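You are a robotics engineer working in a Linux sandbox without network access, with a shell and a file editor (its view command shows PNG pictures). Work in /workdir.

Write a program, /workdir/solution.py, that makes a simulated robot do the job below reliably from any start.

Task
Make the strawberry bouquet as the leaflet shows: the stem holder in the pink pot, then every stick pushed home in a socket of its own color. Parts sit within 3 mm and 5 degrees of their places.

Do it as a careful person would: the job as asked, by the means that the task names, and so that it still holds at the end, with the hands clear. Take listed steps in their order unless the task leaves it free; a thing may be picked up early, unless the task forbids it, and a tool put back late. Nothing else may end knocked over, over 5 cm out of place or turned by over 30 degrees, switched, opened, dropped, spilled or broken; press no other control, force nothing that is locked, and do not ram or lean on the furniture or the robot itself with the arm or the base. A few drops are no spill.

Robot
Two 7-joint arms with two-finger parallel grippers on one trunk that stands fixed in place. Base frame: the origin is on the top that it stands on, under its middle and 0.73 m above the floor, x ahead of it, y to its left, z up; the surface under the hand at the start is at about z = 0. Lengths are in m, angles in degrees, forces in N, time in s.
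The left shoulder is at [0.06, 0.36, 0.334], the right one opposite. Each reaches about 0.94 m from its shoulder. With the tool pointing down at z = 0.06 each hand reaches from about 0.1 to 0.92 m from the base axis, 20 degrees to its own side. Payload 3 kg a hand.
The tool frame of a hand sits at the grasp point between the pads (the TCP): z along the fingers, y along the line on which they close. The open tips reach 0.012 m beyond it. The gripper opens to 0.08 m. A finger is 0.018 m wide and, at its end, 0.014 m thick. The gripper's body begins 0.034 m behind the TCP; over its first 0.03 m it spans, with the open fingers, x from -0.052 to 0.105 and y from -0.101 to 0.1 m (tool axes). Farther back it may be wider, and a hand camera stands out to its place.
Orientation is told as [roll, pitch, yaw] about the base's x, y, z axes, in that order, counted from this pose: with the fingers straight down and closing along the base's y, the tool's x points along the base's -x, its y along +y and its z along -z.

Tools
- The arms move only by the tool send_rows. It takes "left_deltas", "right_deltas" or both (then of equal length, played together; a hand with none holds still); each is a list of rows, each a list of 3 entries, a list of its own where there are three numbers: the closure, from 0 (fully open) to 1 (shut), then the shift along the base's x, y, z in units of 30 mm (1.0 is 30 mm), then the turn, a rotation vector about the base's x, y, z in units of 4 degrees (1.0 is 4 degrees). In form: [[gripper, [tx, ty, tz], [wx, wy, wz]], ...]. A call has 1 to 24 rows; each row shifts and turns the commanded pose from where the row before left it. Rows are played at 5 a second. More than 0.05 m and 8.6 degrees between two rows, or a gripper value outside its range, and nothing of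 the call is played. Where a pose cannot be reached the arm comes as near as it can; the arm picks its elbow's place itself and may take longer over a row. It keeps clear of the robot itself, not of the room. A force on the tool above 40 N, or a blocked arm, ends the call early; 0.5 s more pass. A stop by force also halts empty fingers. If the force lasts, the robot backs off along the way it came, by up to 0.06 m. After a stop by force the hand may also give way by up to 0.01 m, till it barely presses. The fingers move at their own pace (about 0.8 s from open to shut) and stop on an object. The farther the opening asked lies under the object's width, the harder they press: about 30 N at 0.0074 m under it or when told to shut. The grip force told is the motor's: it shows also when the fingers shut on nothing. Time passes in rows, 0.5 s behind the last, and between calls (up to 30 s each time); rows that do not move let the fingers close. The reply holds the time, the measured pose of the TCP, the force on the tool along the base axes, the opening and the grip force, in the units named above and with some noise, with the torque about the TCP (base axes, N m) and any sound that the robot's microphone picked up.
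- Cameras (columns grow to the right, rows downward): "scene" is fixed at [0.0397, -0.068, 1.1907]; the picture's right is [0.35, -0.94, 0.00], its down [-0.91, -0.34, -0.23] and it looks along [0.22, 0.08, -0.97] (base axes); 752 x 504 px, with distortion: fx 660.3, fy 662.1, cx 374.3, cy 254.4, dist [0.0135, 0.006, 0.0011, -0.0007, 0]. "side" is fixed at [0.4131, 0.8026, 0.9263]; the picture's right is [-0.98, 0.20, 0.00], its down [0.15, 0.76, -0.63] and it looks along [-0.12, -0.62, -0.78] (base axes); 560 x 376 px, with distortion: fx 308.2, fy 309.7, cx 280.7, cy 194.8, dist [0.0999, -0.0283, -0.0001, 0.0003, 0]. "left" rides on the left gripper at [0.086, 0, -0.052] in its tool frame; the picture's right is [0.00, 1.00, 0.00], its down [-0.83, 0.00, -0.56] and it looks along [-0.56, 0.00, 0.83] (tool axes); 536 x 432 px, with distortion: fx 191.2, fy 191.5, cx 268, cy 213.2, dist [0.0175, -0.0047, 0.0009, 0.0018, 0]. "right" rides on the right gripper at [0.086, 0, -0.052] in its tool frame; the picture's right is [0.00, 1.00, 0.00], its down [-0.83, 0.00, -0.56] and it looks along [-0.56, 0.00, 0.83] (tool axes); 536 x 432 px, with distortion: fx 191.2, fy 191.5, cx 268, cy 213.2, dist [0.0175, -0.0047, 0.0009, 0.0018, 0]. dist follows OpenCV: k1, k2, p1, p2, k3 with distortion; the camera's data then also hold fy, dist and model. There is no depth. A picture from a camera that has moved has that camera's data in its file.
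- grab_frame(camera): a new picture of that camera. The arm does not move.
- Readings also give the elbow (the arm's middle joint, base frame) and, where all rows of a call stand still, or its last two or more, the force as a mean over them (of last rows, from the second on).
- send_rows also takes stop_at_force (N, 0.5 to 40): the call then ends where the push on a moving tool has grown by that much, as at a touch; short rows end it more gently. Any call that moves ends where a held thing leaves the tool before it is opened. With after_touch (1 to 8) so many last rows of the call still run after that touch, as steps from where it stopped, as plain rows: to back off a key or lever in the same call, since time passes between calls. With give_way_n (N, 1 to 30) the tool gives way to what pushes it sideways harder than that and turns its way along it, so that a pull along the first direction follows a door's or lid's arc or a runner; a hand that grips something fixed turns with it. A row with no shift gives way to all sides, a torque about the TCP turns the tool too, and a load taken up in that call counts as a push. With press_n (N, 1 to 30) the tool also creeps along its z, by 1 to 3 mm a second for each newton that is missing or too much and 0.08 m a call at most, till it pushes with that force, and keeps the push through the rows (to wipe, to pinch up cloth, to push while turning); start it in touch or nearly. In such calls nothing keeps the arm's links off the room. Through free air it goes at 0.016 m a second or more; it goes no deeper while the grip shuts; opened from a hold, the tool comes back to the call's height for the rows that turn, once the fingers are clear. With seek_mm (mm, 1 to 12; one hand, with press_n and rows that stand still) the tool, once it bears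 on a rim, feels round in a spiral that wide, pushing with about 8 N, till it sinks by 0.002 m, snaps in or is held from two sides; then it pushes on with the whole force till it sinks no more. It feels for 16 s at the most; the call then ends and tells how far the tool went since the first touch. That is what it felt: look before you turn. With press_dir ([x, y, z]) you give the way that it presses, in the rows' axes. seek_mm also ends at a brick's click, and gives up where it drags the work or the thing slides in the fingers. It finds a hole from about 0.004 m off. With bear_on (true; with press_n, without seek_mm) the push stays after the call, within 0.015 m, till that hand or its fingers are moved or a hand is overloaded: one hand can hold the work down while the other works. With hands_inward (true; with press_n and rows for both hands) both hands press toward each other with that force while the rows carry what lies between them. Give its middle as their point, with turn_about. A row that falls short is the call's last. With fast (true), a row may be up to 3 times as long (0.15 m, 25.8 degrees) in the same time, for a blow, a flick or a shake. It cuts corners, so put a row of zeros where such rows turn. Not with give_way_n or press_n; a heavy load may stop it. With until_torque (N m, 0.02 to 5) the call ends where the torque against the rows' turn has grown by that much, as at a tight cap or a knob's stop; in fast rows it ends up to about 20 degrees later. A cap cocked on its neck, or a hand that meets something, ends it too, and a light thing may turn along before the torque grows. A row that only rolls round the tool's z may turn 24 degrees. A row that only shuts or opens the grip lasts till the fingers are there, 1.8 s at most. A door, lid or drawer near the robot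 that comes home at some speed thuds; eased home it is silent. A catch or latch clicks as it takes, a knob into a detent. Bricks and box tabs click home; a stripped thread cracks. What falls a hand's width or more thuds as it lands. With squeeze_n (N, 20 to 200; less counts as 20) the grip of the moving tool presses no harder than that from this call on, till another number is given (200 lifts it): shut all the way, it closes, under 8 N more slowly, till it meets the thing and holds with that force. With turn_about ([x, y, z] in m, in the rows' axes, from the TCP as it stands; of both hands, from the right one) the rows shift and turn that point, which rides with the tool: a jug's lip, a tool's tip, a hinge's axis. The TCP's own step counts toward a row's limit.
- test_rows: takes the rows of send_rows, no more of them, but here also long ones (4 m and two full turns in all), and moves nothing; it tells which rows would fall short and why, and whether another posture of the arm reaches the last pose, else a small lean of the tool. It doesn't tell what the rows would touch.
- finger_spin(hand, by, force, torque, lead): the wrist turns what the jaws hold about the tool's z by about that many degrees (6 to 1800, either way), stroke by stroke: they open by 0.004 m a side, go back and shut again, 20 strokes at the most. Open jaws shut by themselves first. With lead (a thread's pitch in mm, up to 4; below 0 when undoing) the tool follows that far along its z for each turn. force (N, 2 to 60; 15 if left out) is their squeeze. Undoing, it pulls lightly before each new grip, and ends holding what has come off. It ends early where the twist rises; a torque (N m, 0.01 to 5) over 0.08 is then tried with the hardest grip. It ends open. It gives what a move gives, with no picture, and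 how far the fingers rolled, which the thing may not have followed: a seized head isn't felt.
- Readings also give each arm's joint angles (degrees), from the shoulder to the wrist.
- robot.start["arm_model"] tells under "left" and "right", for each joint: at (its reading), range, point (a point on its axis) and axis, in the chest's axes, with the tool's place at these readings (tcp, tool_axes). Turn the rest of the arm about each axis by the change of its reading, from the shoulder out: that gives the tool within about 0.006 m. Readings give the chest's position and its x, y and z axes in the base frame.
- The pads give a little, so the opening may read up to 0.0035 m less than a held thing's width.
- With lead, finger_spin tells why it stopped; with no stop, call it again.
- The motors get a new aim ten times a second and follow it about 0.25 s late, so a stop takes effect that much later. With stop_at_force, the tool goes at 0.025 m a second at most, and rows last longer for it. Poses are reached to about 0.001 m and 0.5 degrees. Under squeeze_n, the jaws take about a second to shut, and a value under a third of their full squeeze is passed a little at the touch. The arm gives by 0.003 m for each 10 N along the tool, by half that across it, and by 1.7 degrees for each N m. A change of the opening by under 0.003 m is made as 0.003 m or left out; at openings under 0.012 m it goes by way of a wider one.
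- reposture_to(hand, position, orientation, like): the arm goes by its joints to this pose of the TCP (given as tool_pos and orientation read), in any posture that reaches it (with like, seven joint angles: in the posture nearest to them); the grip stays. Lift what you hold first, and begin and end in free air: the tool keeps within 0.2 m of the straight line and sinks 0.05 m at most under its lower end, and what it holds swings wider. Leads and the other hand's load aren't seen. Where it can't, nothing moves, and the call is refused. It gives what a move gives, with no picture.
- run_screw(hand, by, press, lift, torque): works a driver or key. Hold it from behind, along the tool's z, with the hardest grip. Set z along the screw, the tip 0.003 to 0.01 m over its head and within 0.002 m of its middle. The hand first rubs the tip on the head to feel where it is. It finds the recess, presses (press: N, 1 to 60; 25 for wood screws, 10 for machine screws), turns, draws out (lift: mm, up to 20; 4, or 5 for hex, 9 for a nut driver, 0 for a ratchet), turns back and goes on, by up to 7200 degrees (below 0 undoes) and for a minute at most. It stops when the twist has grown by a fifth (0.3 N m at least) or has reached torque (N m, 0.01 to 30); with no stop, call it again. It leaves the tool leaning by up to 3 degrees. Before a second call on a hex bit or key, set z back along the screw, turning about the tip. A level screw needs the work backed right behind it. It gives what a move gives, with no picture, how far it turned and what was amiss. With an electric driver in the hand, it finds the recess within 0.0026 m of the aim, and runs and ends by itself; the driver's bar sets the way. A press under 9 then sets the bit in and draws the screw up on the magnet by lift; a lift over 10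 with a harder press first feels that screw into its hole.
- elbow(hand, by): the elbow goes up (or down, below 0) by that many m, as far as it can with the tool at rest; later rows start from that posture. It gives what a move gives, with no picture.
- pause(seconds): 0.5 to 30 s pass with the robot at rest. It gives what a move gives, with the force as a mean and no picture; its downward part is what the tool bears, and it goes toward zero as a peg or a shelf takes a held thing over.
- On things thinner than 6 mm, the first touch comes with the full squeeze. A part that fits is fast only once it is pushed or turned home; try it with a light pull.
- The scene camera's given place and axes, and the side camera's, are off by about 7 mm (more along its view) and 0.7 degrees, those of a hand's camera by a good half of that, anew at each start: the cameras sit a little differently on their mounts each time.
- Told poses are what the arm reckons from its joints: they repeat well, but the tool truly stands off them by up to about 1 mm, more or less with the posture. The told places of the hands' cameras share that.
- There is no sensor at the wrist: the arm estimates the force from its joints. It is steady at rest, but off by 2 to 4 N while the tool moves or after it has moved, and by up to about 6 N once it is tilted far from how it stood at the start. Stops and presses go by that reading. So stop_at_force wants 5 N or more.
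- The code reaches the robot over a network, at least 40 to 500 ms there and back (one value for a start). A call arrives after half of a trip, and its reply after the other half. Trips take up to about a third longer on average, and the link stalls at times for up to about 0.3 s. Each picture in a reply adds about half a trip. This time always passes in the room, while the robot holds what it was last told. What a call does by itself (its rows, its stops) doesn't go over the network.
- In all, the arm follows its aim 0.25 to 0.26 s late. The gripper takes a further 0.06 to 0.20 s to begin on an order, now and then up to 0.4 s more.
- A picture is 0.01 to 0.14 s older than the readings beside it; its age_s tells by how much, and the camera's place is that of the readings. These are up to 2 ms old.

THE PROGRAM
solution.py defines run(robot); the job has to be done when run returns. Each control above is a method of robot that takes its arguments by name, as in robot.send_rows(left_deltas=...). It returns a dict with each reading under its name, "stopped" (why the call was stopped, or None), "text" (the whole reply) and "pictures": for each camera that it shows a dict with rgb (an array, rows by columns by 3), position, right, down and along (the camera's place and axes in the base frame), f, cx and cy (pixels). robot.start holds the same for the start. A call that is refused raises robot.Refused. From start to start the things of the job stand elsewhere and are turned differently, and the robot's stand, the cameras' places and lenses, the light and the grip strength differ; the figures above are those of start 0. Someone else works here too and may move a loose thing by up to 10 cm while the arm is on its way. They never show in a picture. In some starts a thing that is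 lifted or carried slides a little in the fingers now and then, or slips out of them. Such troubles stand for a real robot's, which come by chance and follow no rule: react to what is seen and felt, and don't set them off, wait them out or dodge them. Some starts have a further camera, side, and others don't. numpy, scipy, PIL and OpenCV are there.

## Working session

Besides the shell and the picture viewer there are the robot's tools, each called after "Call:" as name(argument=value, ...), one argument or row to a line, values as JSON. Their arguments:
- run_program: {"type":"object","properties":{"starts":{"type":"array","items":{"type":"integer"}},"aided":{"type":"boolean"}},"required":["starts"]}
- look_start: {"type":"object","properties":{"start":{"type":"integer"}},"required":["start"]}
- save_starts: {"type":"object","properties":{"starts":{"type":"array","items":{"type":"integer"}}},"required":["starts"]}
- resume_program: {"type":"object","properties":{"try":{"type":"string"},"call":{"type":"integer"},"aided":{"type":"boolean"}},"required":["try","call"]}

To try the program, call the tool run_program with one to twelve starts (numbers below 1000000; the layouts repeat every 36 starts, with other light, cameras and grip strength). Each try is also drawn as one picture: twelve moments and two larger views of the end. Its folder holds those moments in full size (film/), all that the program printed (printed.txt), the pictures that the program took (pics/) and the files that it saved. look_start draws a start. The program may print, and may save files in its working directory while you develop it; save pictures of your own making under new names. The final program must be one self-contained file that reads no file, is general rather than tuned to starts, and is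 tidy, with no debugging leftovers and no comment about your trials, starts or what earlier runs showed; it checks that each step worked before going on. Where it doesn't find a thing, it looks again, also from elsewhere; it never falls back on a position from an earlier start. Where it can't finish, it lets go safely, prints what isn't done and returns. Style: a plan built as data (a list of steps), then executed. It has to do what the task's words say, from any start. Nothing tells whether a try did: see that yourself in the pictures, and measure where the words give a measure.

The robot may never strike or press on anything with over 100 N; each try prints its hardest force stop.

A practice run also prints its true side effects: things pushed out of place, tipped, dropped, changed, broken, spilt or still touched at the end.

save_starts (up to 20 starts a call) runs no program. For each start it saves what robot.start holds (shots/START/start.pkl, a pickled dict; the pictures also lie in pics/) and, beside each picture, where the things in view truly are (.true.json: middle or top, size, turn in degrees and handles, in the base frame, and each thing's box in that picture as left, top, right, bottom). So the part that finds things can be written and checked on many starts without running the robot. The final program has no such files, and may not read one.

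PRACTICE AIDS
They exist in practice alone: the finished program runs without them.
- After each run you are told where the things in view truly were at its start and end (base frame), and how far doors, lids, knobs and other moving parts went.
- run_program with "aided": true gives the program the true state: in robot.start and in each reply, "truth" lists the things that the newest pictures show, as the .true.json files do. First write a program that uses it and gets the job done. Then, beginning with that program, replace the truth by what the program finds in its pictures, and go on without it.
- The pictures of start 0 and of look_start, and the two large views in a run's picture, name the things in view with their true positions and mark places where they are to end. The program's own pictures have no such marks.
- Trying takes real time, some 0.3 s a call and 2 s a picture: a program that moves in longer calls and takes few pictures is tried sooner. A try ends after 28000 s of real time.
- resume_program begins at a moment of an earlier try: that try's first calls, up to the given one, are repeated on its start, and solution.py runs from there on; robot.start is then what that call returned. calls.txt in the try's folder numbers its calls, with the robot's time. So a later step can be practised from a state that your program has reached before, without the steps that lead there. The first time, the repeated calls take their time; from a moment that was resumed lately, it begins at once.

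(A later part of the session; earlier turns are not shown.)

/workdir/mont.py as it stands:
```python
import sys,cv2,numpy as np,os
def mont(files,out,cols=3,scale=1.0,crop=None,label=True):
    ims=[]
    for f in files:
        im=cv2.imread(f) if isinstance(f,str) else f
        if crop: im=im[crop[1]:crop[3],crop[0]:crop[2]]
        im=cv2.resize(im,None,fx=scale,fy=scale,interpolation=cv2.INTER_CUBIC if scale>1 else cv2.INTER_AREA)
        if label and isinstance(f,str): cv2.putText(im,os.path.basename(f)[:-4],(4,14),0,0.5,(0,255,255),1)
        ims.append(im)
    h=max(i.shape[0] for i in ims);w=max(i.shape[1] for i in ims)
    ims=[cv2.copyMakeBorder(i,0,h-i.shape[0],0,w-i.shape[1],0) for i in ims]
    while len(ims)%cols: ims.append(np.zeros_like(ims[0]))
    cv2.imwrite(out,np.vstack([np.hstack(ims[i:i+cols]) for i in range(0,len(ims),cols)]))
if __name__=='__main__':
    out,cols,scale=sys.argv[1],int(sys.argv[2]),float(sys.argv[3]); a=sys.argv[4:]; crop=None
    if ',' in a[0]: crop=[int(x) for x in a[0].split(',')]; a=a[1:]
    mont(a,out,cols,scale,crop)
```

```bash
cd /workdir && cat src/h_plan.py
```

```text
# ---------------------------------------------------------------------------- ways to do things

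RUN_UP = 70 * MM  # straight part before a grasp
BACK_OFF = 38 * MM  # straight part after letting go
STAGING = 12 * MM  # height of a stick's tip over its socket where the straight part begins
LIFT = 0.11
RELEASE = 7 * MM  # how far each finger moves to let go in free air
PLANTING_ANGLES = np.arange(-30, 61, 10) * DEG
ELBOW_ROOM, POLE_ROOM, LEAFLET_ROOM = 0.385, 0.255, 0.07  # how far from a shoulder, and so on, the pot should stand
POT_PLAY = 43 * MM  # how far the pot may be shifted for that
HAND_OVER_COST = 3.0
HIDDEN_COST = 1.5  # of a socket that the hand's camera will not see
BRUSHING_COST = 6.0  # of a way that planted sticks have to yield to
IMPOSSIBLE = 100.0  # a cost from which on a way is not taken
# A grasp is set by: distance below the head, angle of the tip from the fingers toward the camera, roll round the
# stick, skew of the pads, how far the fingers stop short, how far they stand aside, and their play on either side.
GRASP_UNITS = np.array([MM, DEG, DEG, DEG, MM, MM, MM])
HEAD_LIMITS = np.array([[0, -115, -360, -65, 0, -3, 3.5], [0, 115, 360, 65, 7, 3, 8]]) * GRASP_UNITS
SHAFT_LIMITS = np.array([[32, -150, -360, -15, 0, -5, 4.5], [140, 150, 360, 15, 9, 5, 9]]) * GRASP_UNITS


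@dataclass(eq=False)
class Grasps:
    """Tool poses in a thing's frame, one or a stack of them."""
    tool: np.ndarray
    width: np.ndarray
    opening: np.ndarray
    cost: np.ndarray
    settings: np.ndarray

    def __getitem__(self, index):
        return Grasps(*(column[index] for column in vars(self).values()))

    def __add__(self, more):
        return Grasps(*map(np.concatenate, zip(vars(self).values(), vars(more).values())))

    @property
    def on_head(self):
        return self.settings[..., 0] == 0


@dataclass(eq=False)
class Way:
    """A tool pose that a hand can get to on a straight line from a posture."""
    hand: Hand
    tool: np.ndarray
    posture: np.ndarray
    cost: float
    choice: int
    thing: Thing = None
    grasp: Grasps = None
    exit: list = None
    socket: int = None
    drags: bool = False  # the thing stays on the table

    def shift_for(self, seen):
        """How far the grasp has to shift to meet the thing where it is seen."""
        return (seen.frame @ self.grasp.tool)[:3, 3] - self.tool[:3, 3]

    def suits(self, seen):
        return norm(self.shift_for(seen)) < 9 * MM and angle_between(seen.axis, self.thing.axis) < 9 * DEG


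def stick_grasps(kind, settings):
    on_head = settings[:, :1] == 0
    settings = np.where(on_head, np.clip(settings, *HEAD_LIMITS), np.clip(settings, *SHAFT_LIMITS))
    below, angle, roll, skew, short, aside, play = settings.T
    on_head = on_head[:, 0]
    np.minimum(below, kind.length - 5 * MM, out=below)
    if kind.flat:
        roll[on_head] = np.round(roll[on_head] / (np.pi / 2)) * np.pi / 2
        skew[on_head & (np.abs(np.sin(roll)) < 0.5)] = 0
    tools = pose(np.outer(-below, EZ), spin(2, roll) @ spin(1, -angle) @ TOOL_DOWN @ spin(2, skew))
    points = place(invert(tools[on_head]), HEART if kind.flat else BERRY)
    touching = [side * points[..., 1:2] > (side * points[..., 1:2]).max(1, keepdims=True) - MM for side in (1, -1)]
    one, two = ((points * near).sum(1) / near.sum(1) for near in touching)
    middle, width = np.zeros((len(tools), 3)), np.full(len(tools), 2 * SHAFT_RADIUS)
    middle[on_head], width[on_head] = (one + two) / 2, np.ptp(points[..., 1], axis=1)
    cost = ((below - 42 * MM) / 0.04) ** 2 + ((np.abs(angle) - np.pi / 2) / 0.7) ** 2 + (skew / 0.2) ** 2 + 0.3 * (angle < 0)
    cost[on_head] = (angle_between(one - two, EY) / 0.25) ** 4 + np.abs(skew[on_head]) + (skew[on_head] / 0.6) ** 4
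    cost += tight(10 * MM - short + 2 * MM * on_head, 3 * MM) + tight(play - np.abs(aside), 3 * MM) + (aside / 0.008) ** 2
    return Grasps(tools @ pose(middle + np.outer(aside, EY) - np.outer(short, EZ)), width, width + 2 * play, cost, settings)


def rolls_of(kind, step):
    """The turns about its shaft that leave a stick looking the same."""
    return np.arange(0, 360, 180 if kind.flat else step) * DEG


def head_grasps(kind, rolls=None, plays=(5 * MM, 8 * MM)):
    rolls = rolls_of(kind, 15) if rolls is None else rolls
    return stick_grasps(kind, grid([0], PLANTING_ANGLES, rolls, [0], [4 * MM], [0], plays))


def shaft_grasps(kind):
    return stick_grasps(kind, grid(np.arange(40, kind.length / MM - 8, 15), [-110, -90, -70, 70, 90, 110],
                                   np.arange(0, 360, 15), [0], [2], [0], [9]) * GRASP_UNITS)


def holder_grasps():
    """From above, by the middle socket."""
    turns = np.arange(0, 360, 7.5) * DEG
    return Grasps(pose(EZ * 47 * MM, spin(2, turns) @ TOOL_DOWN), *np.outer([16 * MM, 32 * MM, 0], np.ones(len(turns))),
                  np.zeros((len(turns), 7)))


def wall_grasps():
    """From above, with the pot's wall between the pads."""
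    turns, sides = grid(np.arange(0, 360, 15), [0, 180]).T * DEG
    tools = pose(axes=spin(2, turns)) @ pose(np.array([0, 61, 66]) * MM, spin(0, -10 * DEG) @ spin(2, sides) @ TOOL_DOWN)
    return Grasps(tools, *np.outer([7 * MM, 26 * MM, 0], np.ones(len(tools))), np.zeros((len(tools), 7)))


def clear_of(thing, grasps):
    """Those of the grasps whose open hand comes in without touching the thing."""
    fingers, body = hand_gaps(grasps.tool, grasps.opening, thing.filling, RUN_UP)
    return grasps[(fingers > 0.5 * MM) & (body > 3 * MM)]


def backed(tools, distance=RUN_UP):
    return tools @ pose(-EZ * distance)


def along_path(path, step):
    return np.vstack([np.linspace(a, b, int(norm(b - a) / step) + 2) for a, b in zip([np.zeros(3)] + path, path)])


def tight(gap, scale):
    return 3 * np.minimum(np.exp(np.minimum(-gap / scale, 3)), 2 + np.abs(gap) / scale * 0.5)


def tightness(fingers, body):
    """A cost for small gaps of the fingers and of the gripper's body."""
    return tight(fingers, 3 * MM) + tight(body, 6 * MM) + IMPOSSIBLE * ((fingers < MM) | (body < 2 * MM))


def cost_of(way):
    return way.cost if way else IMPOSSIBLE


def cheapest(ways):
    return min(ways, key=cost_of, default=None)


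def thinned(costs):
    """The possible choices, cheapest first, and ever fewer of the dearer ones."""
    order = np.argsort(costs)[:(costs < IMPOSSIBLE).sum()]
    ranks = np.unique((1.02 ** np.arange(400) - 1) // 0.02).astype(int)
    return order[ranks[ranks < len(order)]]


def clear_paths(thing, others, paths):
    """Those of the paths (lists of shifts) on which the thing moves none of the others."""
    own = thing.balls()
    near = [some[norm(some[:, :3] - thing.position) < 0.25] for some in (other.balls() for other in others)]
    trees = [(cKDTree(some[:, :3]), np.append(some[:, 3], 0)) for some in near if len(some)]

    def gap(shifts, tree, radii):
        distance, index = tree.query(own[:, :3] + shifts[:, None], distance_upper_bound=0.06)
        return (distance - radii[index] - own[:, 3]).min()

    allowed = [min(gap(np.zeros((1, 3)), *tree), MM) - 1.5 * MM for tree in trees]
    return (path for path in paths if all(gap(along_path(path, 2 * MM), *tree) > least for tree, least in zip(trees, allowed)))


def bearings(thing, turns):
    """Level directions, in degrees from that of a lying stick."""
    ahead = unit(across(thing.axis, EZ)) if thing.kind else thing.frame[:3, 0]
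    return spin(2, np.array(turns) * DEG) @ ahead


def exits(thing, others):
    """A few paths that take the thing out of its place."""
    if thing.kind and thing.standing:
        return [[thing.axis * LIFT]]
    paths = [[EZ * LIFT]] + [[(way + EZ * rise) * length, way * length + EZ * LIFT] for length in (0.02, 0.045, 0.08)
                             for rise in (1, 0.15) for way in bearings(thing, (0, 90, -90, 180, 45, -45, 135, -135))]
    return list(itertools.islice(clear_paths(thing, others, paths), 4))


def fingertip_holds(stick):
    """Grasps that only rest the ends of both fingers on a lying stick's head."""
    height, opening = np.array((7, 6) if stick.kind.flat else (16, 24)) * MM
    turns, leans = grid(np.arange(0, 360, 15), np.arange(-30, 31, 10)).T * DEG
    tools = pose(stick.position + EZ * height, spin(2, turns) @ spin(1, leans) @ TOOL_DOWN)
    lowest_edge = np.outer(-np.sign(tools[:, 2, 0].round(2)) * FINGER_BOXES[0, 1], EX) + EZ * FINGER_BOXES[0, 5]
    opening = np.full(len(tools), opening)
    return Grasps(invert(stick.frame) @ tools @ pose(-lowest_edge), opening, opening, 2 * np.abs(leans), np.zeros((len(tools), 7)))


def anyhow(hand, grasps):
    return 0.0


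def for_laying_down(hand, grasps):
    """Only a stick that is held from its side can be laid down."""
    return IMPOSSIBLE * (np.abs(np.abs(grasps.settings[:, 1]) - np.pi / 2) > 50 * DEG)


class Planner:
    """Looks for ways on the model of the table, with the idle arm at rest."""

    def __init__(self, table, hands, shunned):
        self.table, self.hands, self.shunned = table, hands, shunned

    def among(self, sticks):
        """A planner for the same table with just these sticks on it."""
        table = copy.copy(self.table)
        table.sticks = sticks
        return Planner(table, self.hands, self.shunned)

    def without(self, *gone):
        return self.among([stick for stick in self.table.sticks if stick not in gone])

    def clearance(self, hand, things, held=None):
        idle = self.hands[OTHER[hand.name]].arm
        return Clearance(hand.arm, self.table, things, 0.05, idle.balls(rest_posture(idle), 0.05), held)

    def clearances(self, things):
        """The clearance of each hand's arm, and that of a gripper on its own."""
        return ({hand: self.clearance(hand, things) for hand in self.hands.values()},
                Clearance(None, self.table, things, 0, np.vstack([hand.arm.foot for hand in self.hands.values()])))

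    def best_way(self, hand, clear, tools, costs, moves):
        """The cheapest of the tool poses from which the arm can make moves(choice).

        These are lists of poses; the first list leads, backwards, to where the approach begins.
        """
        for tool in self.shunned:
            costs = costs + 5 * np.exp(-(norm(tools[:, :3, 3] - tool[:3, 3]) / 0.015) ** 2
                                       - ((tools[:, :3, :3] - tool[:3, :3]) ** 2).sum((1, 2)) / 0.4)
        order, best = thinned(costs), None
        for batch in np.array_split(order, len(order) // 30 + 1):
            if len(batch) == 0 or costs[batch[0]] + 0.3 > cost_of(best):
                break
            index, postures, strain = clear.postures_for(tools[batch])
            totals = costs[batch[index]] + 0.6 * strain
            for i in np.argsort(totals)[:40]:
                choice = batch[index[i]]
                if totals[i] > cost_of(best):
                    break
                trails = [hand.arm.follow(postures[i], *move, step=0.02) for move in moves(choice)]
                if trails and all(trail is not None for trail in trails) and clear.links(np.vstack(trails)).min() > -3 * MM:
                    best = Way(hand, tools[choice], trails[0][-1], totals[i], choice)
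        return best

    def pick(self, thing, going_on):
        """The best way to pick the thing up, or None.  going_on(hand, grasps) is the cost of what follows."""
        paths = exits(thing, self.table.things(thing))
        if not paths:
            return None
        clear, room = self.clearances(self.table.obstacles(thing))

        def rated(grasps):
            grasps = clear_of(thing, grasps[(thing.frame @ grasps.tool)[:, 2, 2] < -0.25])
            tools = thing.frame @ grasps.tool
            gaps = room.hand(tools, grasps.opening, RUN_UP, grasps.width)
            return replace(grasps, cost=grasps.cost + 0.7 * (1 + tools[:, 2, 2]) + tightness(*gaps))

        def best_of(grasps):
            tools = thing.frame @ grasps.tool

            @cache
            def exit_for(choice):
                return next((path for path in paths if tightness(*room.hand(
                    shifted(tools[choice], along_path(path, 8 * MM)), grasps.width[choice])).max() < IMPOSSIBLE), None)

            def moves(choice):
                path = exit_for(choice)
                return [[backed(tools[choice])], shifted(tools[choice], np.array(path))] if path else []

            way = cheapest([self.best_way(hand, clear[hand], tools, grasps.cost + going_on(hand, grasps), moves)
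                            for hand in clear])
            return way and replace(way, thing=thing, grasp=grasps[way.choice], exit=exit_for(way.choice))

        if not thing.kind:
            return best_of(rated(holder_grasps()))
        grasps = rated(head_grasps(thing.kind) + shaft_grasps(thing.kind))
        found = best_of(grasps)
        if found and found.grasp.cost < 2.5:
            return found
        for limits in (HEAD_LIMITS, SHAFT_LIMITS):
            some = rated(stick_grasps(thing.kind, self.grasps_from_above(thing, limits, 1500)))
            for spread in (0.4, 0.25, 0.15, 0.1):
                luck = RANDOM.gumbel(0, 8 * spread, len(some.cost))
                seeds = np.repeat(some.settings[np.argsort(some.cost % IMPOSSIBLE - luck)[:80]], 6, 0)
                noise = RANDOM.normal(0, spread, seeds.shape) * [30, 20, 20, 30, 5, 5, 4] * GRASP_UNITS
                some += rated(stick_grasps(thing.kind, seeds + noise * (limits[0] < limits[1])))
            grasps += some
        return best_of(grasps)

    def slide(self, thing, grasps, costs, shift):
        """The best way to shift the thing along the table with one of the grasps, or None."""
        clear, room = self.clearances(self.table.obstacles(thing))
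        tools = thing.frame @ grasps.tool
        ends = shifted(tools, shift)
        costs = costs + np.max([tightness(*room.hand(shifted(tools, step), grasps.opening, RUN_UP))
                                for step in along_path([shift], 0.015)], 0)
        way = cheapest([self.best_way(hand, clear[hand], tools, costs, lambda choice: (
            [backed(tools[choice])], [ends[choice], backed(ends[choice])])) for hand in clear])
        return way and replace(way, thing=thing, grasp=grasps[way.choice], exit=[shift], drags=True)

    def drag(self, stick, going_on):
        """The best way to press on a lying stick's head and slide it to where it is easier to pick up, or None."""
        if not stick.kind or stick.standing:
            return None
        grasps, ways = fingertip_holds(stick), []
        paths = [[way * length] for length in (0.04, 0.08, 0.12) for way in bearings(stick, np.arange(0, 360, 22.5))]
        for (shift,) in clear_paths(stick, self.table.things(stick), paths):
            would_roll = (np.abs((stick.frame @ grasps.tool)[:, :3, 1] @ unit(shift)) < 0.85) & (not stick.kind.flat)
            way = self.slide(stick, grasps, grasps.cost + 30 * norm(shift) + IMPOSSIBLE * would_roll, shift)
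            if way and way.cost < cost_of(cheapest(ways)):
< truncated lines 313-323 >
...+ self.table.bouquet(kinds)).pick(stick, going_on))

    def most_pressing(self, things, going_on):
        """The way to pick one of the things that is easy now, or that will only get harder; or None."""
        def rank(way):
            stick = way.thing
            if not (stick.kind and self.near_pot(stick) and len(ways) > 1):
                return way.cost
            return 2 * way.cost - min(self.later(stick, KINDS[:KINDS.index(stick.kind) + 1], going_on), way.cost + 15)
        ways = list(filter(None, (self.pick(thing, going_on) for thing in things)))
        return min(ways, key=rank, default=None)

    def toward(self, things, going_on):
        """The next move toward having one of the things in hand: to pick it, to drag it or to pick another; or None."""
        return (self.most_pressing(things, going_on) or cheapest([self.drag(thing, going_on) for thing in things])
                or self.blocker(things, going_on))

    def fenced_in(self, kind):
        """The way to move a stick of a later kind that this kind would put out of reach, or None."""
        rank = KINDS.index(kind)
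        for stick in self.table.waiting():
            if KINDS.index(stick.kind) > rank and self.near_pot(stick):
                later = self.later(stick, KINDS[:rank + 1], anyhow)
                way = self.pick(stick, for_laying_down) if later > 12 else None
                if way is None and later == IMPOSSIBLE:
                    way = self.toward([stick], anyhow)
                if cost_of(way) < later - 5:
                    return way
        return None

    def blocker(self, things, going_on):
        """The way to pick a stick that lies in the way of one of the things, or None."""
        def distance(stick):
            return min(ball_gap(stick.balls()[None], thing.balls())[0] for thing in things)

        def frees(gone):
            planner = self.without(*gone)
            return any(planner.pick(thing, going_on) for thing in things) or any(planner.drag(thing, going_on) for thing in things)

        near = sorted((stick for stick in self.table.waiting() if stick not in things and distance(stick) < 0.15), key=distance)[:8]
        if not frees(near):
            return None
        for stick in near[::-1]:
            if frees([other for other in near if other is not stick]):
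                near.remove(stick)
        return cheapest([self.pick(stick, for_laying_down) or self.pick(stick, anyhow) for stick in near])

    def grasps_from_above(self, stick, limits, count):
        """Random settings for grasps that come more or less from above."""
        settings = RANDOM.uniform(limits[0], np.minimum(limits[1], [stick.kind.length] + [9] * 6), (count, 7))
        up, side = stick.frame[2, :3], RANDOM.choice([-1, 1], count)
        lean = RANDOM.normal(0, 1, (2, count)) * RANDOM.choice([4, 12, 30], (2, count)) * DEG
        settings[:, 1] = side * (np.arccos(up[2]) + lean[0])
        settings[:, 2] = np.arctan2(-side * up[1], -side * up[0]) + lean[1]
        return settings

    @cached_property
    def planting_room(self):
        """The clearances, and that of a gripper once the planted sticks have given way to it in their sockets."""
        pressed = [stick if stick.socket is None else stick.at(self.table.home(stick.socket, -SOCKET_PLAY / 3))
                   for stick in self.table.sticks]
        return *self.clearances(self.table.obstacles()), self.clearances(self.among(pressed).table.obstacles())[1]

    def plantings(self, socket, holds):
        """For each of the holds, a function that gives a hand's best way to put a stick home."""
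        kind, home = SOCKETS[socket][0], self.table.home(socket)
        homes = home @ pose(axes=spin(2, rolls_of(kind, 7.5)))
        rise, opening = home[:3, 2] * (SOCKET_DEPTH + STAGING), kind.thickness + 10 * MM
        mouth = place(home, np.array([[0, 0, SOCKET_DEPTH - kind.length]]))
        clear, room, pressed_room = self.planting_room

        def crowding(room, tools):
            costs = tightness(*room.hand(tools, opening, BACK_OFF))
            for share in (0.5, 1):
                gaps = tightness(*room.hand(shifted(tools, rise * share), opening - 8 * MM))
                costs += np.where(gaps < IMPOSSIBLE, 0.2 * gaps, gaps)
            return costs

        for hold in holds:
            tools = homes @ invert(hold)
            costs = np.minimum(crowding(room, tools), crowding(pressed_room, tools) + BRUSHING_COST)
            eyes = place(shifted(tools, rise), CAMERA_MOUNT[None, :3, 3])
            sight_lines = mouth + (eyes - mouth) * np.linspace(0.15, 0.8, 12)[:, None]
            _, down, along = place(invert(CAMERA_MOUNT) @ hold, -EZ[None] * kind.length)[0]  # the tip has to be in the picture
            costs += HIDDEN_COST * (room.to_points(sight_lines) < 3 * MM) + IMPOSSIBLE * (-down > 1.07 * along)

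            def way_for(hand, tools=tools, costs=costs):
                return self.best_way(hand, clear[hand], tools, costs, lambda choice: (
                    [shifted(tools[choice], rise)], [backed(tools[choice], BACK_OFF)]))
            yield way_for

    def plant(self, hand, urgency):
        """The best way to push the held stick home, or None; urgency is a rebate for each socket."""
        ways = []
        for socket in self.table.free_sockets(hand.held.kind):
            way = next(self.plantings(socket, [hand.held.frame]))(hand)
            ways.append(way and replace(way, socket=socket, cost=way.cost - urgency.get(socket, 0)))
        return cheapest(ways)

    def draw_pot(self, places):
        """The way to draw the pot to where there is more room to work round it, near one of the places; or None."""
        pot, grasps, around = self.table.pot, wall_grasps(), rings([(POT_PLAY * share, 0) for share in (0.4, 0.7, 1)])
        goals = np.vstack([pot.position] + [spot + around for spot in places]) * [1, 1, 0]
        shifts = goals - goals[0]
        on_the_way = [place_balls(shifted(pot.frame, shifts * share), pot.filling) for share in (0.25, 0.5, 0.75, 1)]
        to_fixed, to_any = (np.min([ball_gap(pots, some) for pots in on_the_way], 0)
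                            for some in (self.table.obstacles(pot, *self.table.sticks), self.table.obstacles(pot)))
        lack = np.max([*(ELBOW_ROOM - norm((goals - hand.arm.shoulder)[:, :2]) for hand in self.hands.values()),
                       POLE_ROOM - norm(goals), LEAFLET_ROOM - ball_gap(on_the_way[-1], self.table.leaflet.balls())], 0)
        costs = ((np.maximum(lack, 0) / 0.015) ** 2 + 3 * (norm(shifts) / POT_PLAY) ** 0.3 + 0.3 * tight(to_any, 0.01)
                 + IMPOSSIBLE * (to_fixed < min(to_fixed[0], 4 * MM)))
        sides = across((pot.frame @ grasps.tool)[:, :3, 3] - pot.position, EZ)
        better = shifts[np.argsort(costs)[:(costs < costs[0]).sum()]]
        return next(filter(None, (self.slide(pot, grasps, 4 * angle_between(sides, shift), shift) for shift in better)), None)

    def holder_turn(self):
        """How to turn the holder in the pot, so that its hardest outer socket is as easy as can be."""
        holds, worst = invert(head_grasps(KINDS[-1], [0], [0]).tool), {}

        def hardness(planner, socket, enough):
            least = IMPOSSIBLE
            for way_for in planner.plantings(socket, holds):
                least = min(least, *(cost_of(way_for(hand)) for hand in self.hands.values()))
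                if least < enough:
                    break
            return least

        for turn in np.arange(0, 90, 7.5) * DEG:
            planner = self.among([])
            table = planner.table
            table.holder = make_holder(pose(table.pot.position + EZ * HOLDER_SEAT, spin(2, turn)))
            table.sticks = table.bouquet(KINDS[:-1])
            limit, worst[turn] = min(worst.values(), default=np.inf), 0
            for socket in sorted(table.free_sockets(KINDS[-1]), key=lambda socket: table.home(socket)[0, 3]):
                if worst[turn] < limit:
                    worst[turn] = max(worst[turn], hardness(planner, socket, max(worst[turn], 1.5)))
        return min(worst, key=worst.get)

    def seat(self, hand):
        """The best way to set the held holder into the pot, or None."""
        seats = pose(self.table.pot.position + EZ * HOLDER_SEAT, spin(2, self.holder_turn() + np.arange(4) * np.pi / 2))
        tools, clear = seats @ invert(hand.held.frame), self.clearance(hand, self.table.obstacles())
        return self.best_way(hand, clear, tools, tightness(*clear.hand(tools, 0.03, RUN_UP)),
                             lambda choice: [[shifted(tools[choice], EZ * RUN_UP)]])

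    def lay_down(self, hand, slope, count=6000):
        """The best way to put the held thing on a free spot of the table, a stick at most at this slope; or None."""
        table, thing, uniform = self.table, hand.held, RANDOM.uniform
        spots = table.middle + uniform([0.17, -0.46, 0], [0.46, 0.5, 0], (count, 3))
        lean = np.pi / 2 + uniform(-slope, slope, count) if thing.kind else np.zeros(count)
        tools = pose(spots, spin(2, uniform(0, 7, count)) @ spin(1, lean) @ spin(2, uniform(0, 7, count))) @ invert(thing.frame)
        tools = tools[tools[:, 2, 2] < -0.55][:1200]
        if len(tools) == 0:
            return None
        load, fingers = place_balls(tools, thing.balls()), place(tools, both_fingers(FINGER_CORNERS, hand.opening))
        lowest = np.minimum((load[..., 2] - load[..., 3]).min(1), fingers[..., 2].min(1) - MM)
        tools = shifted(tools, np.outer(MM - lowest, EZ))
        load, middles = place_balls(tools, thing.balls()), (tools @ thing.frame)[:, :3, 3]
        clear = self.clearance(hand, table.obstacles())
        room, from_pot = clear.to_things(load), norm(load[..., :2] - table.pot.position[:2]).min(1)
        costs = (middles[:, 2] / (4 * MM) + 2 * tools[:, 2, 2] + tight(room - 0.02, 0.012) + IMPOSSIBLE * (room < 4 * MM)
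                 + tight(from_pot - 0.17, 0.02) + tight(ball_gap(load, np.vstack([clear.bulky, hand.arm.foot])) - 0.04, 0.02)
                 + tightness(np.ones(len(tools)), clear.hand(tools, hand.opening + 0.014, RUN_UP)[1]))
        return self.best_way(hand, clear, tools, costs, lambda choice: (
            [shifted(tools[choice], EZ * RUN_UP)], [backed(tools[choice], BACK_OFF)]))

    def hand_over(self, giver, going_on, count=5000):
        """The best ways for the giver and for the other hand to meet, or None."""
        taker, stick = self.hands[OTHER[giver.name]], giver.held
        grasps = clear_of(stick, head_grasps(stick.kind, plays=[8 * MM]) + shaft_grasps(stick.kind))
        takes = stick.frame @ grasps.tool
        swept = place_balls(backed(pose(), np.array([[0], [0.025], [0.05]])), hand_balls(giver.opening + 2 * RELEASE))
        gaps = hand_gaps(takes, grasps.opening, np.vstack([hand_balls(giver.opening), *swept]), RUN_UP, grasps.width)
        costs = (grasps.cost + going_on(taker, grasps) + tightness(gaps[0] - MM, gaps[1] - 4 * MM) + 0.5 * takes[:, 2, 0])
        choices = RANDOM.choice(np.argsort(costs)[:60], count)
        choices = choices[costs[choices] < IMPOSSIBLE]
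        gives = pose(axes=Rotation.from_quat(RANDOM.normal(size=(len(choices), 4))).as_matrix())
        meetings = self.table.middle * [1, 0.5, 0] + RANDOM.uniform([0.32, -0.12, 0.26], [0.5, 0.12, 0.4], (len(choices), 3))
        gives = shifted(gives, meetings - (gives @ stick.frame)[:, :3, 3])
        tools = {giver: gives, taker: gives @ takes[choices]}
        costs = costs[choices] + sum(2 * (1 - tools[hand][:, :3, 2] @ unit([0.2, -hand.arm.shoulder[1], -0.4] * np.array([0.4, 1, 1])))
                                     for hand in tools)
        costs += HIDDEN_COST * ~before_green(self.table, place(backed(tools[taker]), CAMERA_MOUNT[None, :3, 3])[:, 0], meetings)
        some = np.argsort(costs)[:400]
        things, postures, clear = self.table.obstacles(), {}, {}
        for hand in tools:
            if len(some) == 0:
                return None
            clear[hand] = self.clearance(hand, things, stick.balls() if hand is giver else None)
            gap = np.min([*clear[hand].hand(tools[hand][some], 0.05, RUN_UP), clear[hand].load(tools[hand][some])], 0)
            some = some[gap > 0.02]
            index, found, strain = clear[hand].postures_for(tools[hand][some], most=1)
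            order = np.argsort(-strain)
            postures[hand] = dict(zip(some[index[order]], zip(found[order], strain[order])))
            some = some[np.unique(index)]
        totals = {i: costs[i] + 0.6 * sum(postures[hand][i][1] for hand in tools) for i in some}
        for i in sorted(totals, key=totals.get):
            trails = {hand: hand.arm.follow(postures[hand][i][0], backed(tools[hand][i]), step=0.02) for hand in tools}
            if any(trail is None or clear[hand].links(trail).min() < 0 for hand, trail in trails.items()):
                continue
            if all(ball_gap(hand.arm.link_balls(hand.arm.frames(trails[hand])),
                            other.arm.balls(trails[other][0], 0.05)).min() > 0.02 for hand, other in (tools, list(tools)[::-1])):
                return (Way(giver, tools[giver][i], trails[giver][0], totals[i], i),
                        Way(taker, tools[taker][i], trails[taker][-1], totals[i], i, grasp=grasps[choices[i]]))
        return None


class Outlook:
    """What it will cost to get a stick of one kind home, by the hand that has it and by how it holds it."""

    def __init__(self, planner, kind):
        hands, sockets = list(planner.hands.values()), planner.table.free_sockets(kind)
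        holds = invert(head_grasps(kind, [0], [0]).tool)
        costs = np.array([[[cost_of(way_for(hand)) for hand in hands] for way_for in planner.plantings(socket, holds)]
                          for socket in sockets])
        # The hardest sockets come first, while they have the fewest neighbours.
        rebates = 1.5 * np.minimum(costs.min((1, 2)), 12)
        costs = np.where(costs < IMPOSSIBLE, costs - rebates[:, None, None], 2 * IMPOSSIBLE).min(0)
        self.kind, self.possible = kind, costs.min() < IMPOSSIBLE
        self.urgency = dict(zip(sockets, rebates + costs.min()))
        self.direct = {hand.name: costs[:, i] - costs.min() for i, hand in enumerate(hands)}

    def handing_on(self, hand, on_head):
        """The cost if the stick has to change hands first."""
        own, other = self.direct[hand.name].min(), self.direct[OTHER[hand.name]].min()
        return np.minimum(own + 2 * HAND_OVER_COST, other + np.where(on_head, 3, 1) * HAND_OVER_COST)

    def going_on(self, hand, grasps):
        _, angle, roll, skew = grasps.settings.T[:4]
        straight = grasps.on_head & (np.abs(skew) < 12 * DEG) & (np.abs(np.sin(roll)) * self.kind.flat < 0.5)
        direct = np.interp(angle * 0.999, PLANTING_ANGLES, self.direct[hand.name], IMPOSSIBLE, IMPOSSIBLE)
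        return np.minimum(np.where(straight, direct, IMPOSSIBLE), self.handing_on(hand, grasps.on_head))
```

```bash
cd /workdir && sed -n 308,326p src/h_plan.py; wc -l runs/036_start192/log.txt; grep -n "Setback\|Another\|SURVEY\|PICK\|INSERT" runs/036_start192/log.txt | cut -c1-170 | head -120
```

```text
        paths = [[way * length] for length in (0.04, 0.08, 0.12) for way in bearings(stick, np.arange(0, 360, 22.5))]
        for (shift,) in clear_paths(stick, self.table.things(stick), paths):
            would_roll = (np.abs((stick.frame @ grasps.tool)[:, :3, 1] @ unit(shift)) < 0.85) & (not stick.kind.flat)
            way = self.slide(stick, grasps, grasps.cost + 30 * norm(shift) + IMPOSSIBLE * would_roll, shift)
            if way and way.cost < cost_of(cheapest(ways)):
                way.cost += cost_of(self.without(stick).pick(stick.at(shifted(stick.frame, shift)), going_on))
                ways.append(way)
        return cheapest([way for way in ways if way.cost < IMPOSSIBLE])

    def near_pot(self, stick):
        return norm(stick.balls()[:, :2] - self.table.pot.position[:2]).min() < 0.19

    def later(self, stick, kinds, going_on):
        """The cost of picking the stick up when it is the last of its kind, and the bouquet has these kinds."""
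        staying = [other for other in self.table.sticks if KINDS.index(other.kind) > KINDS.index(stick.kind)]
        return cost_of(self.among(staying + self.table.bouquet(kinds)).pick(stick, going_on))

    def most_pressing(self, things, going_on):
        """The way to pick one of the things that is easy now, or that will only get harder; or None."""
192 runs/036_start192/log.txt
1:59 SURVEY pics 1-14 sticks 17 loose 7 planted 0 seated False
2:Setback: the next thing is out of reach.
3:131 SURVEY pics 15-28 sticks 17 loose 7 planted 0 seated False
4:Setback: the next thing is out of reach.
5:202 SURVEY pics 29-42 sticks 17 loose 7 planted 0 seated False
6:Setback: the next thing is out of reach.
7:267 SURVEY pics 43-56 sticks 17 loose 7 planted 0 seated False
8:Setback: the next thing is out of reach.
9:335 SURVEY pics 57-70 sticks 17 loose 7 planted 0 seated False
10:Setback: the next thing is out of reach.
11:400 SURVEY pics 71-84 sticks 17 loose 7 planted 0 seated False
12:Setback: the next thing is out of reach.
13:473 SURVEY pics 85-98 sticks 17 loose 7 planted 0 seated False
14:Setback: the next thing is out of reach.
15:541 SURVEY pics 99-112 sticks 17 loose 7 planted 0 seated False
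16:Setback: the next thing is out of reach.
17:605 SURVEY pics 113-126 sticks 17 loose 7 planted 0 seated False
18:Setback: the next thing is out of reach.
19:673 SURVEY pics 127-140 sticks 17 loose 7 planted 0 seated False
20:Setback: the next thing is out of reach.
21:744 SURVEY pics 141-154 sticks 17 loose 7 planted 0 seated False
22:Setback: the next thing is out of reach.
23:813 SURVEY pics 155-168 sticks 17 loose 7 planted 0 seated False
24:Setback: the next thing is out of reach.
25:889 SURVEY pics 169-182 sticks 17 loose 7 planted 0 seated False
26:Setback: the next thing is out of reach.
27:961 SURVEY pics 183-196 sticks 17 loose 7 planted 0 seated False
28:Setback: the next thing is out of reach.
29:1034 SURVEY pics 197-210 sticks 17 loose 7 planted 0 seated False
30:Setback: the next thing is out of reach.
31:1097 SURVEY pics 211-224 sticks 17 loose 7 planted 0 seated False
32:Setback: the next thing is out of reach.
33:1163 SURVEY pics 225-238 sticks 17 loose 7 planted 0 seated False
34:Setback: the next thing is out of reach.
35:1227 SURVEY pics 239-252 sticks 17 loose 7 planted 0 seated False
36:Setback: the next thing is out of reach.
37:1295 SURVEY pics 253-266 sticks 17 loose 7 planted 0 seated False
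38:Setback: the next thing is out of reach.
39:1356 SURVEY pics 267-280 sticks 17 loose 7 planted 0 seated False
40:Setback: the next thing is out of reach.
41:1418 SURVEY pics 281-294 sticks 17 loose 7 planted 0 seated False
42:1418   PICK right pink [.383,.17,.02] set [0,-85,-20,25,6,0,8] cost 5.7 exit 1 call 749
47:1528 SURVEY pics 297-310 sticks 17 loose 7 planted 0 seated False
48:1528   PICK left holder [.44,.161,.0] set [0,0,0,0,0,0,0] cost 0.1 exit 2 call 802
56:1573   PICK left gold [.352,-.293,.12] set [0,60,45,0,4,0,8] cost 3.7 exit 1 call 817
60:1605   INSERT left 0 cost 0.0 call 831
65:Another way is needed: the stick has slid in the fingers.
67:1631   INSERT left 0 cost 0.0 call 844
77:1653   PICK left white [.303,-.36,.12] set [0,-10,240,0,4,0,8] cost 0.9 exit 1 call 856
81:1678   INSERT left 4 cost -0.0 call 866
93:Another way is needed: the stick has slid in the fingers.
95:1701   INSERT left 4 cost -0.0 call 879
112:Another way is needed: the stick has slid in the fingers.
114:1727   INSERT left 4 cost 0.0 call 896
119:Setback: the stick met something on its way to the socket.
120:Setback: the left hand has lost its load.
121:1823 SURVEY pics 335-348 sticks 16 loose 7 planted 1 seated True
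122:1823   PICK left white [.299,-.242,.046] set [55,90,180,0,2,0,9] cost 3.8 exit 1 call 949
127:Another way is needed: the stick cannot be made out between the hands.
133:1940   INSERT right 3 cost 0.1 call 993
143:1967   PICK left white [.236,-.128,.016] set [81,-104,-62,3,3,1,8] cost 5.9 exit 1 call 1007
152:2038   INSERT right 2 cost 0.0 call 1039
162:2056   PICK left white [.51,.012,.016] set [71,89,-105,-3,7,0,9] cost 5.7 exit 1 call 1049
167:Another way is needed: the stick has turned in the fingers.
169:Another way is needed: the stick has turned in the fingers.
175:2145   INSERT right 1 cost 0.3 call 1086
185:Setback: the next thing is not in sight.
186:2233 SURVEY pics 376-389 sticks 16 loose 4 planted 4 seated True
187:Setback: the next thing is not in sight.
188:2303 SURVEY pics 390-403 sticks 16 loose 4 planted 4 seated True
189:Setback: the next thing is not in sight.
```

```bash
cd /workdir && cat dev/hook.py | head -150
```

```text
# ======== development hook (not part of the final program)
import pickle as _pk, time as _tm, traceback as _tb
_run = run
_L = dict(calls=[], events=[], pics=0, truth=None, t=0)
def _say(*a): print('%d' % _L['t'], *a, flush=True)
def _r(v, n=1): return str((np.round(np.asarray(v, float), n) + 0).tolist()).replace(' ', '').replace('0.', '.' if n > 1 else '0.')
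class _Rec:
    def __init__(s, robot): s._robot = robot; s.start = robot.start; s.Refused = robot.Refused
    def __getattr__(s, name):
        def f(**kw):
            r = getattr(s._robot, name)(**kw)
            keep = {k: v for k, v in r.items() if k != 'pictures'}
            if name == 'grab_frame':
                _L['pics'] += 1; _L['truth'] = r.get('truth')
                keep['pictures'] = {c: {k: v for k, v in p.items() if k != 'rgb'} for c, p in r['pictures'].items()}
            _L['t'] = r.get('time_s', _L['t']); _L['calls'].append((name, kw, keep))
            return r
        return f
def _true(thing, frame=None):
    if not _L['truth']: return ''
    t = thing.at(thing.frame if frame is None else frame)
    if t.kind:
        c = [x for x in _L['truth'] if x['name'].startswith(t.kind.name)]
        if not c: return 'true ?'
        d = [t.tip + t.axis * x['size'][2] / 2 - x['centre'] for x in c]; i = int(np.argmin(norm(np.array(d))))
        return 'err %s tilt %.0f' % (_r(d[i] * 1e3), np.degrees(np.arccos(t.axis[2])) - c[i]['tilt']) if norm(d[i]) < .05 else 'true ?'
    c = [x for x in _L['truth'] if x['name'] == ('stem holder' if len(t.solids) > 1 else 'pink pot')]
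    return 'err %s' % _r((t.position + t.axis * c[0]['size'][2] / 2 - c[0]['centre']) * 1e3) if c else 'true ?'
def _name(t): return t.kind.colour if t.kind else 'holder' if len(t.solids) > 1 else 'pot'
def _thing(t): return dict(name=_name(t), frame=t.frame, hinge=t.hinge, leeway=t.leeway, racked=getattr(t, 'racked', 0), socket=getattr(t, 'socket', None))
def _view(v): return dict(pic=v.pic, told=v.told, cam=v.camera.frame, green=v.green, shaded=v.shaded, wobble=v.wobble.frame, open=cv2.imencode('.png', (v.open > .5).astype('u1'))[1])
def _wrap(cls, name):
    def deco(g):
        f = getattr(cls, name); setattr(cls, name, lambda self, *a, **k: g(f, self, *a, **k))
    return deco
@_wrap(Workplace, 'look')
def _(f, s, *a, **k):
    v = f(s, *a, **k); v.pic = _L['pics']; v.green = v.camera.green; return v
def _ev(t, v): return 'ev %.2f %s' % (evidence(t, v), _r([*support(t, [v], .5), coloured(t, v)] if t.kind else [], 2))
@_wrap(Workplace, 'call')
def _(f, s, c, **k):
    r = f(s, c, **k)
    if r and 'force' not in r: _say('   stop:', r[:150]); _L['events'].append(dict(what='stop', call=c, args=k, calls=len(_L['calls']), text=r))
    return r
@_wrap(Workplace, 'survey')
def _(f, s):
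    n = _L['pics']
    try: f(s)
    except Setback: raise
    except Exception: print('BUG', _tb.format_exc()); raise
    T = s.table
    _say('SURVEY pics %d-%d' % (n + 1, _L['pics']), 'sticks', len(T.sticks), 'loose', sum(not x.standing for x in T.sticks), 'planted', sum(x.socket is not None for x in T.sticks), 'seated', T.seated)
    _L['events'].append(dict(what='survey', pics=(n + 1, _L['pics']), calls=len(_L['calls']), cams={h: (s.cameras[h].frame, s.cameras[h].green) for h in HANDS}, held=[h.held and _thing(h.held) for h in s.hands.values()], walls=(T.right, T.left, T.front), pot=T.pot.frame, holder=T.holder and T.holder.frame, racks=[r.frame for r in T.racks], leaflet=T.leaflet.frame, sticks=[(KINDS.index(x.kind), x.frame, x.racked, x.socket) for x in T.sticks]))
@_wrap(Workplace, 'spot')
def _(f, s, t, view, *g, **k):
    if 'play' in k: return f(s, t, view, *g, **k)
    b = t.at(g[0][0]) if g else t; r = f(s, t, view, *g, **k); x = r or b; V = s.shown(t, view, x)
    _say('    see#%d' % view.pic, _name(t), '' if r else 'NOT SEEN', _ev(x, V), 'd', _r((x.position - b.position) * 1e3), '%.0fdeg' % (angle_between(x.axis, b.axis) / DEG), _true(x))
    _L['events'].append(dict(what='find', before=_thing(b), after=_thing(x), ok=bool(r), views=[_view(V)], truth=_L['truth'])); return r
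@_wrap(Workplace, 'stands')
def _(f, s, t, view):
    b = t.at(t.frame); V = s.shown(t, view); r = f(s, t, view)
    _say('    stands#%d' % view.pic, r, _ev(t, V), 'lean %.1f' % (angle_between(t.axis, b.axis) / DEG), 'roll %.1f' % ((offset(s.table.home(t.socket), t.frame)[1] @ t.axis / DEG + 90) % 180 - 90) if t.kind.flat else '', _true(t))
    _L['events'].append(dict(what='find', before=_thing(b), after=_thing(t), ok=bool(r), views=[_view(V)], truth=_L['truth'])); return r
@_wrap(Workplace, 'refit_hold')
def _(f, s, h, view, re, *g):
    b = h.held; tool = h.tool; t, V = f(s, h, view, re, *g)
    _say('    hold#%d' % view.pic, 'was %.2f' % evidence(b, V), _ev(t, V), *(('at', _r(t.position * 1e3), 'tip', _r(t.tip * 1e3 if t.kind else t.axis * 57), _true(t, tool @ t.frame)) if len(re) > 3 else ()), *(('dtip', _r((t.tip - b.tip) * 1e3), 'TIP' if shows_tip(V, t) else '') if t.kind else ()))
    _L['events'].append(dict(what='hold', before=_thing(b), after=_thing(t), views=[_view(V)], tool=tool, truth=_L['truth'])); return t, V
@_wrap(Workplace, 'look_across')
def _(f, s, h):
    v = _L['across'] = f(s, h); return v
@_wrap(Workplace, 'find_load')
def _(f, s, h):
    b = h.load; r = f(s, h); x = h.load; v = _L.pop('across')
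    if v is None: _say('    across: no viewpoint'); return r
    V = s.shown(h.held, v, x); d = (invert(h.tool) @ v.frame)[:3, 3]
    _say('    across#%d' % v.pic, _name(x), '' if r else 'NOT SEEN', 'ev %.2f' % evidence(x, V, .1), _r([*support(x, [V], .1), coloured(x, V)], 2), 'd', _r((x.position - b.position) @ h.tool[:3, :3] * 1e3), '%.0fdeg' % (angle_between(x.axis, b.axis) / DEG), 'eye', _r(d, 2), _true(x))
    _L['events'].append(dict(what='across', before=_thing(b), after=_thing(x), ok=bool(r), views=[_view(V)], hand=h.name, tool=h.tool, calls=len(_L['calls']), truth=_L['truth'])); return r
@_wrap(Job, 'take_aim')
def _(f, s, w, far):
    r = f(s, w, far); m = r[0].frame @ SOCKETS[w.socket][1]; d = w.hand.load.tip - m[:3, 3]; x = unit(across(w.hand.tool[:3, 0], m[:3, 2]))
    if not far: _say('    off', _r(np.array([d @ x, d @ np.cross(m[:3, 2], x), d @ m[:3, 2]]) * 1e3), 'ang %.1f' % (angle_between(w.hand.load.axis, m[:3, 2]) / DEG))
    return r
@_wrap(Job, 'ease')
def _(f, s, h, goal, *a, **k):
    r = f(s, h, goal, *a, **k)
    if r: _say('    touch short %.1f' % (r * 1e3))
    return r
def _grasp(what, w, t): _say(what, w.hand.name, _name(t), _r(t.position, 3), 'set', _r(w.grasp.settings / GRASP_UNITS, 0).replace('.0', ''), 'cost %.1f' % w.cost, 'exit', w.exit and len(w.exit), 'call', len(_L['calls']))
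@_wrap(Job, 'pick')
def _(f, s, w):
    _grasp('  PICK', w, w.thing); return f(s, w)
@_wrap(Job, 'go_in')
def _(f, s, w, seen):
    if not w.exit: _grasp('  TAKE', w, w.thing)
    return f(s, w, seen)
@_wrap(Job, 'shut')
def _(f, s, w, *a):
    r = f(s, w, *a); _say('    shut %.1f of %.1f' % (w.hand.opening * 1e3, w.grasp.width * 1e3), 'grips', s.readings['left_grip_force'], s.readings['right_grip_force']); return r
@_wrap(Job, 'drag')
def _(f, s, w):
    _say('DRAG', w.hand.name, _name(w.thing), _r(w.thing.position, 3), 'by', _r(w.exit[0], 3), 'z', _r(w.tool[:3, 2], 2), 'cost %.1f' % w.cost, 'call', len(_L['calls'])); return f(s, w)
@_wrap(Planner, 'draw_pot')
def _(f, s, *a):
    w = f(s, *a)
    if w: _say('DRAW', w.hand.name, _r(w.thing.position, 3), 'by', _r(w.exit[0], 3), 'at', _r(w.tool[:3, 3] - w.thing.position, 3), 'cost %.1f' % w.cost, 'call', len(_L['calls']))
    return w
@_wrap(Job, 'insert')
def _(f, s, w):
    _say('  INSERT', w.hand.name, w.socket, 'cost %.1f' % w.cost, 'call', len(_L['calls'])); return f(s, w)
@_wrap(Job, 'leave_standing')
def _(f, s, h, t):
    if h.held: _L['events'].append(dict(what='release', hand=h.name, thing=_thing(h.load)))
    else: _say('    REGRIP %.1f' % (h.opening * 1e3))
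    return f(s, h, t)
@_wrap(Job, 'set_down')
def _(f, s, w, t):
    _say('  SET DOWN', _r(t[:3, 3], 3), 'call', len(_L['calls'])); return f(s, w, t)
@_wrap(Job, 'release')
def _(f, s, h, *a):
    if h.held: _L['events'].append(dict(what='release', hand=h.name, thing=_thing(h.load)))
    return f(s, h, *a)
_wt = work_through
def work_through(*a):
    try: return _wt(*a)
    except Setback: raise
    except Exception: print('BUG', _tb.format_exc()); raise
def run(robot):
    import sys, io
    out, t0 = sys.stdout, _tm.process_time()
    sys.stdout = log = open('log.txt', 'w')
    try: _run(_Rec(robot))
    except Exception: print(_tb.format_exc())
    finally: sys.stdout = out
    log.close(); text = open('log.txt').read()
    _pk.dump(dict(start={k: v for k, v in robot.start.items()}, **_L), open('rec.pkl', 'wb'))
    lines = text.splitlines()
    print('\n'.join(l[:110] for l in lines if l[:1].isalpha())[-300:]); print('t %.0f cpu %.0f calls %d pics %d mem %d' % (_L['t'], _tm.process_time() - t0, len(_L['calls']), _L['pics'], __import__('resource').getrusage(0).ru_maxrss / 1024))
```

```bash
cd /workdir && cat dev/rec.py; cat dev/p.py; sed -n 41,56p runs/036_start192/log.txt | cut -c1-170; python3 dev/p.py 036_start192 3 4 5 6
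```

```text
exec(open('/workdir/dev/env.py').read())
def rec(run): 
    d=glob.glob(f'/workdir/runs/{run}')[0]; R=pickle.load(open(d+'/rec.pkl','rb')); R['dir']=d; return R
KBY={k.colour:k for k in KINDS}
def pic(R,i):
    if 'P' not in R:
        R['P']=[None]+[next(iter(rep['pictures'].items())) for c,kw,rep in R['calls'] if c=='grab_frame']
        R['F']=[None]+[f for f in sorted(glob.glob(R['dir']+'/pics/*.png'),key=lambda f:int(f.split('/')[-1].split('_')[0])) if not f.split('/')[-1].startswith('000')]
    p=dict(R['P'][i][1]); p['rgb']=cv2.imread(R['F'][i])[...,::-1].copy(); return p
def mkview(R,d):
    c=Camera(); c.frame=d['cam']; c.green=d['green']; p=pic(R,d['pic']); v=View(p,c); v.told=d['told']; v.shaded=d.get('shaded',False); v.open=cv2.imdecode(d['open'],0).astype('f4'); v.rgb=cv2.undistort(p['rgb'],v.lens,np.array(p['dist'])); v.pic=d['pic']; return v
def mkthing(d):
    t=make_holder(d['frame']) if d['name']=='holder' else make_pot(d['frame']) if d['name']=='pot' else Stick(KBY[d['name']],d['frame'],d['racked'],d['socket'])
    t.hinge=d['hinge']; t.leeway=d['leeway']; return t
def events(R,what,pics=None): return [e for e in R['events'] if e['what']==what and (pics is None or e['views'][-1]['pic'] in pics)]
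def show(R,e,size=110,scale=3,gain=1.3,which='after'):
    v=mkview(R,e['views'][-1]); t=mkthing(e[which]); im=draw(v,[t],scale,gain=gain)
    px=v.project(t.balls()[:,:3])[0].clip(0,[535,431]); c=((px.min(0)+px.max(0))/2).clip(size,[536-size,432-size]).astype(int)
    im=im[(c[1]-size)*scale:(c[1]+size)*scale,(c[0]-size)*scale:(c[0]+size)*scale].copy(); cv2.putText(im,'%s#%d'%(e['what'],v.pic),(4,16),0,.6,(0,255,255),2); return im
def table_of(e):
    T=Table(*e['walls']); T.pot=make_pot(e['pot']); T.holder=make_holder(e['holder']) if e['holder'] is not None else None; T.leaflet=make_leaflet(e['leaflet'])
    T.racks=[make_block(f,np.array(h)*RACK_PITCH) for f,h in zip(e['racks'],RACK_HOLES)]; T.sticks=[Stick(KINDS[i],f,r,s) for i,f,r,s in e['sticks']]; return T
def readings(R,n):
    return next(rep for c,kw,rep in R['calls'][:n][::-1] if c!='grab_frame')
class _Replay:
    class Refused(Exception): pass
    def __init__(s,R): s.R=R; s.start=R['start']
    def grab_frame(s,camera): return dict(pictures={camera:pic(s.R,s.n)})
def survey_of(R,e,fresh=False):
    """the views of a recorded survey, the held things and the table before it"""
    P=_Replay(R); W=Job(P); n=0; V=[]
    S=events(R,'survey'); i=[x['calls'] for x in S].index(e['calls'])
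    if i and not fresh:
        for h in HANDS: W.cameras[h].frame,W.cameras[h].green=S[i-1]['cams'][h]
    for h,d in zip(HANDS,e['held']):
        if d: W.hands[h].held=mkthing(d)
    for c,kw,rep in R['calls'][:e['calls']]:
        if c!='grab_frame': W.readings=rep; continue
        n+=1
        if n>=e['pics'][0]:
            P.n=n; v=W.look(W.hands[kw['camera']]); v.paint_balls(v.open,v.bodies,MM); p=pic(R,n); v.rgb=cv2.undistort(p['rgb'],v.lens,np.array(p['dist'])); v.pic=n; v.truth=rep.get('truth'); V.append(v)
    return V,[h.held for h in W.hands.values() if h.held]
exec(open('dev/rec.py').read())
R=rec(sys.argv[1]); pic(R,1)
ims=[]
for i in map(int,sys.argv[2:]):
    im=cv2.imread(R['F'][i]); cv2.putText(im,'#%d %s'%(i,R['F'][i].split('/')[-1]),(4,16),0,.6,(0,255,255),2); ims.append(im)
from mont import mont
mont(ims,'v/a.png',3 if len(ims)>4 else 2,1.0)
1418 SURVEY pics 281-294 sticks 17 loose 7 planted 0 seated False
1418   PICK right pink [.383,.17,.02] set [0,-85,-20,25,6,0,8] cost 5.7 exit 1 call 749
1435     see#295 pink  ev 0.48 [.46,.52,.65] d [-1.2,-2.2,-0.5] 7deg 
1439     see#296 pink  ev 0.49 [.49,.5,.71] d [0.4,-1.0,0.2] 0deg 
1444     shut 31.9 of 36.5 grips 0.0 19.1
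1457   SET DOWN [.452,-.455,.025] call 761
1528 SURVEY pics 297-310 sticks 17 loose 7 planted 0 seated False
1528   PICK left holder [.44,.161,.0] set [0,0,0,0,0,0,0] cost 0.1 exit 2 call 802
1543     see#311 holder  ev 0.69 [] d [-1.0,-0.1,1.4] 0deg 
1549     shut 13.6 of 16.0 grips 25.0 0.0
1562     hold#312 was 0.55 ev 0.57 [] at [-0.8,0.4,47.2] tip [0.5,0.0,-57.0] 
1562     see#312 pot  ev 0.81 [] d [-1.1,-0.2,-0.1] 0deg 
1562   SET DOWN [.289,-.031,.097] call 812
1568     touch short 6.5
1573     see#313 holder  ev 0.55 [] d [-0.3,0.7,1.0] 0deg 
1573   PICK left gold [.352,-.293,.12] set [0,60,45,0,4,0,8] cost 3.7 exit 1 call 817
```

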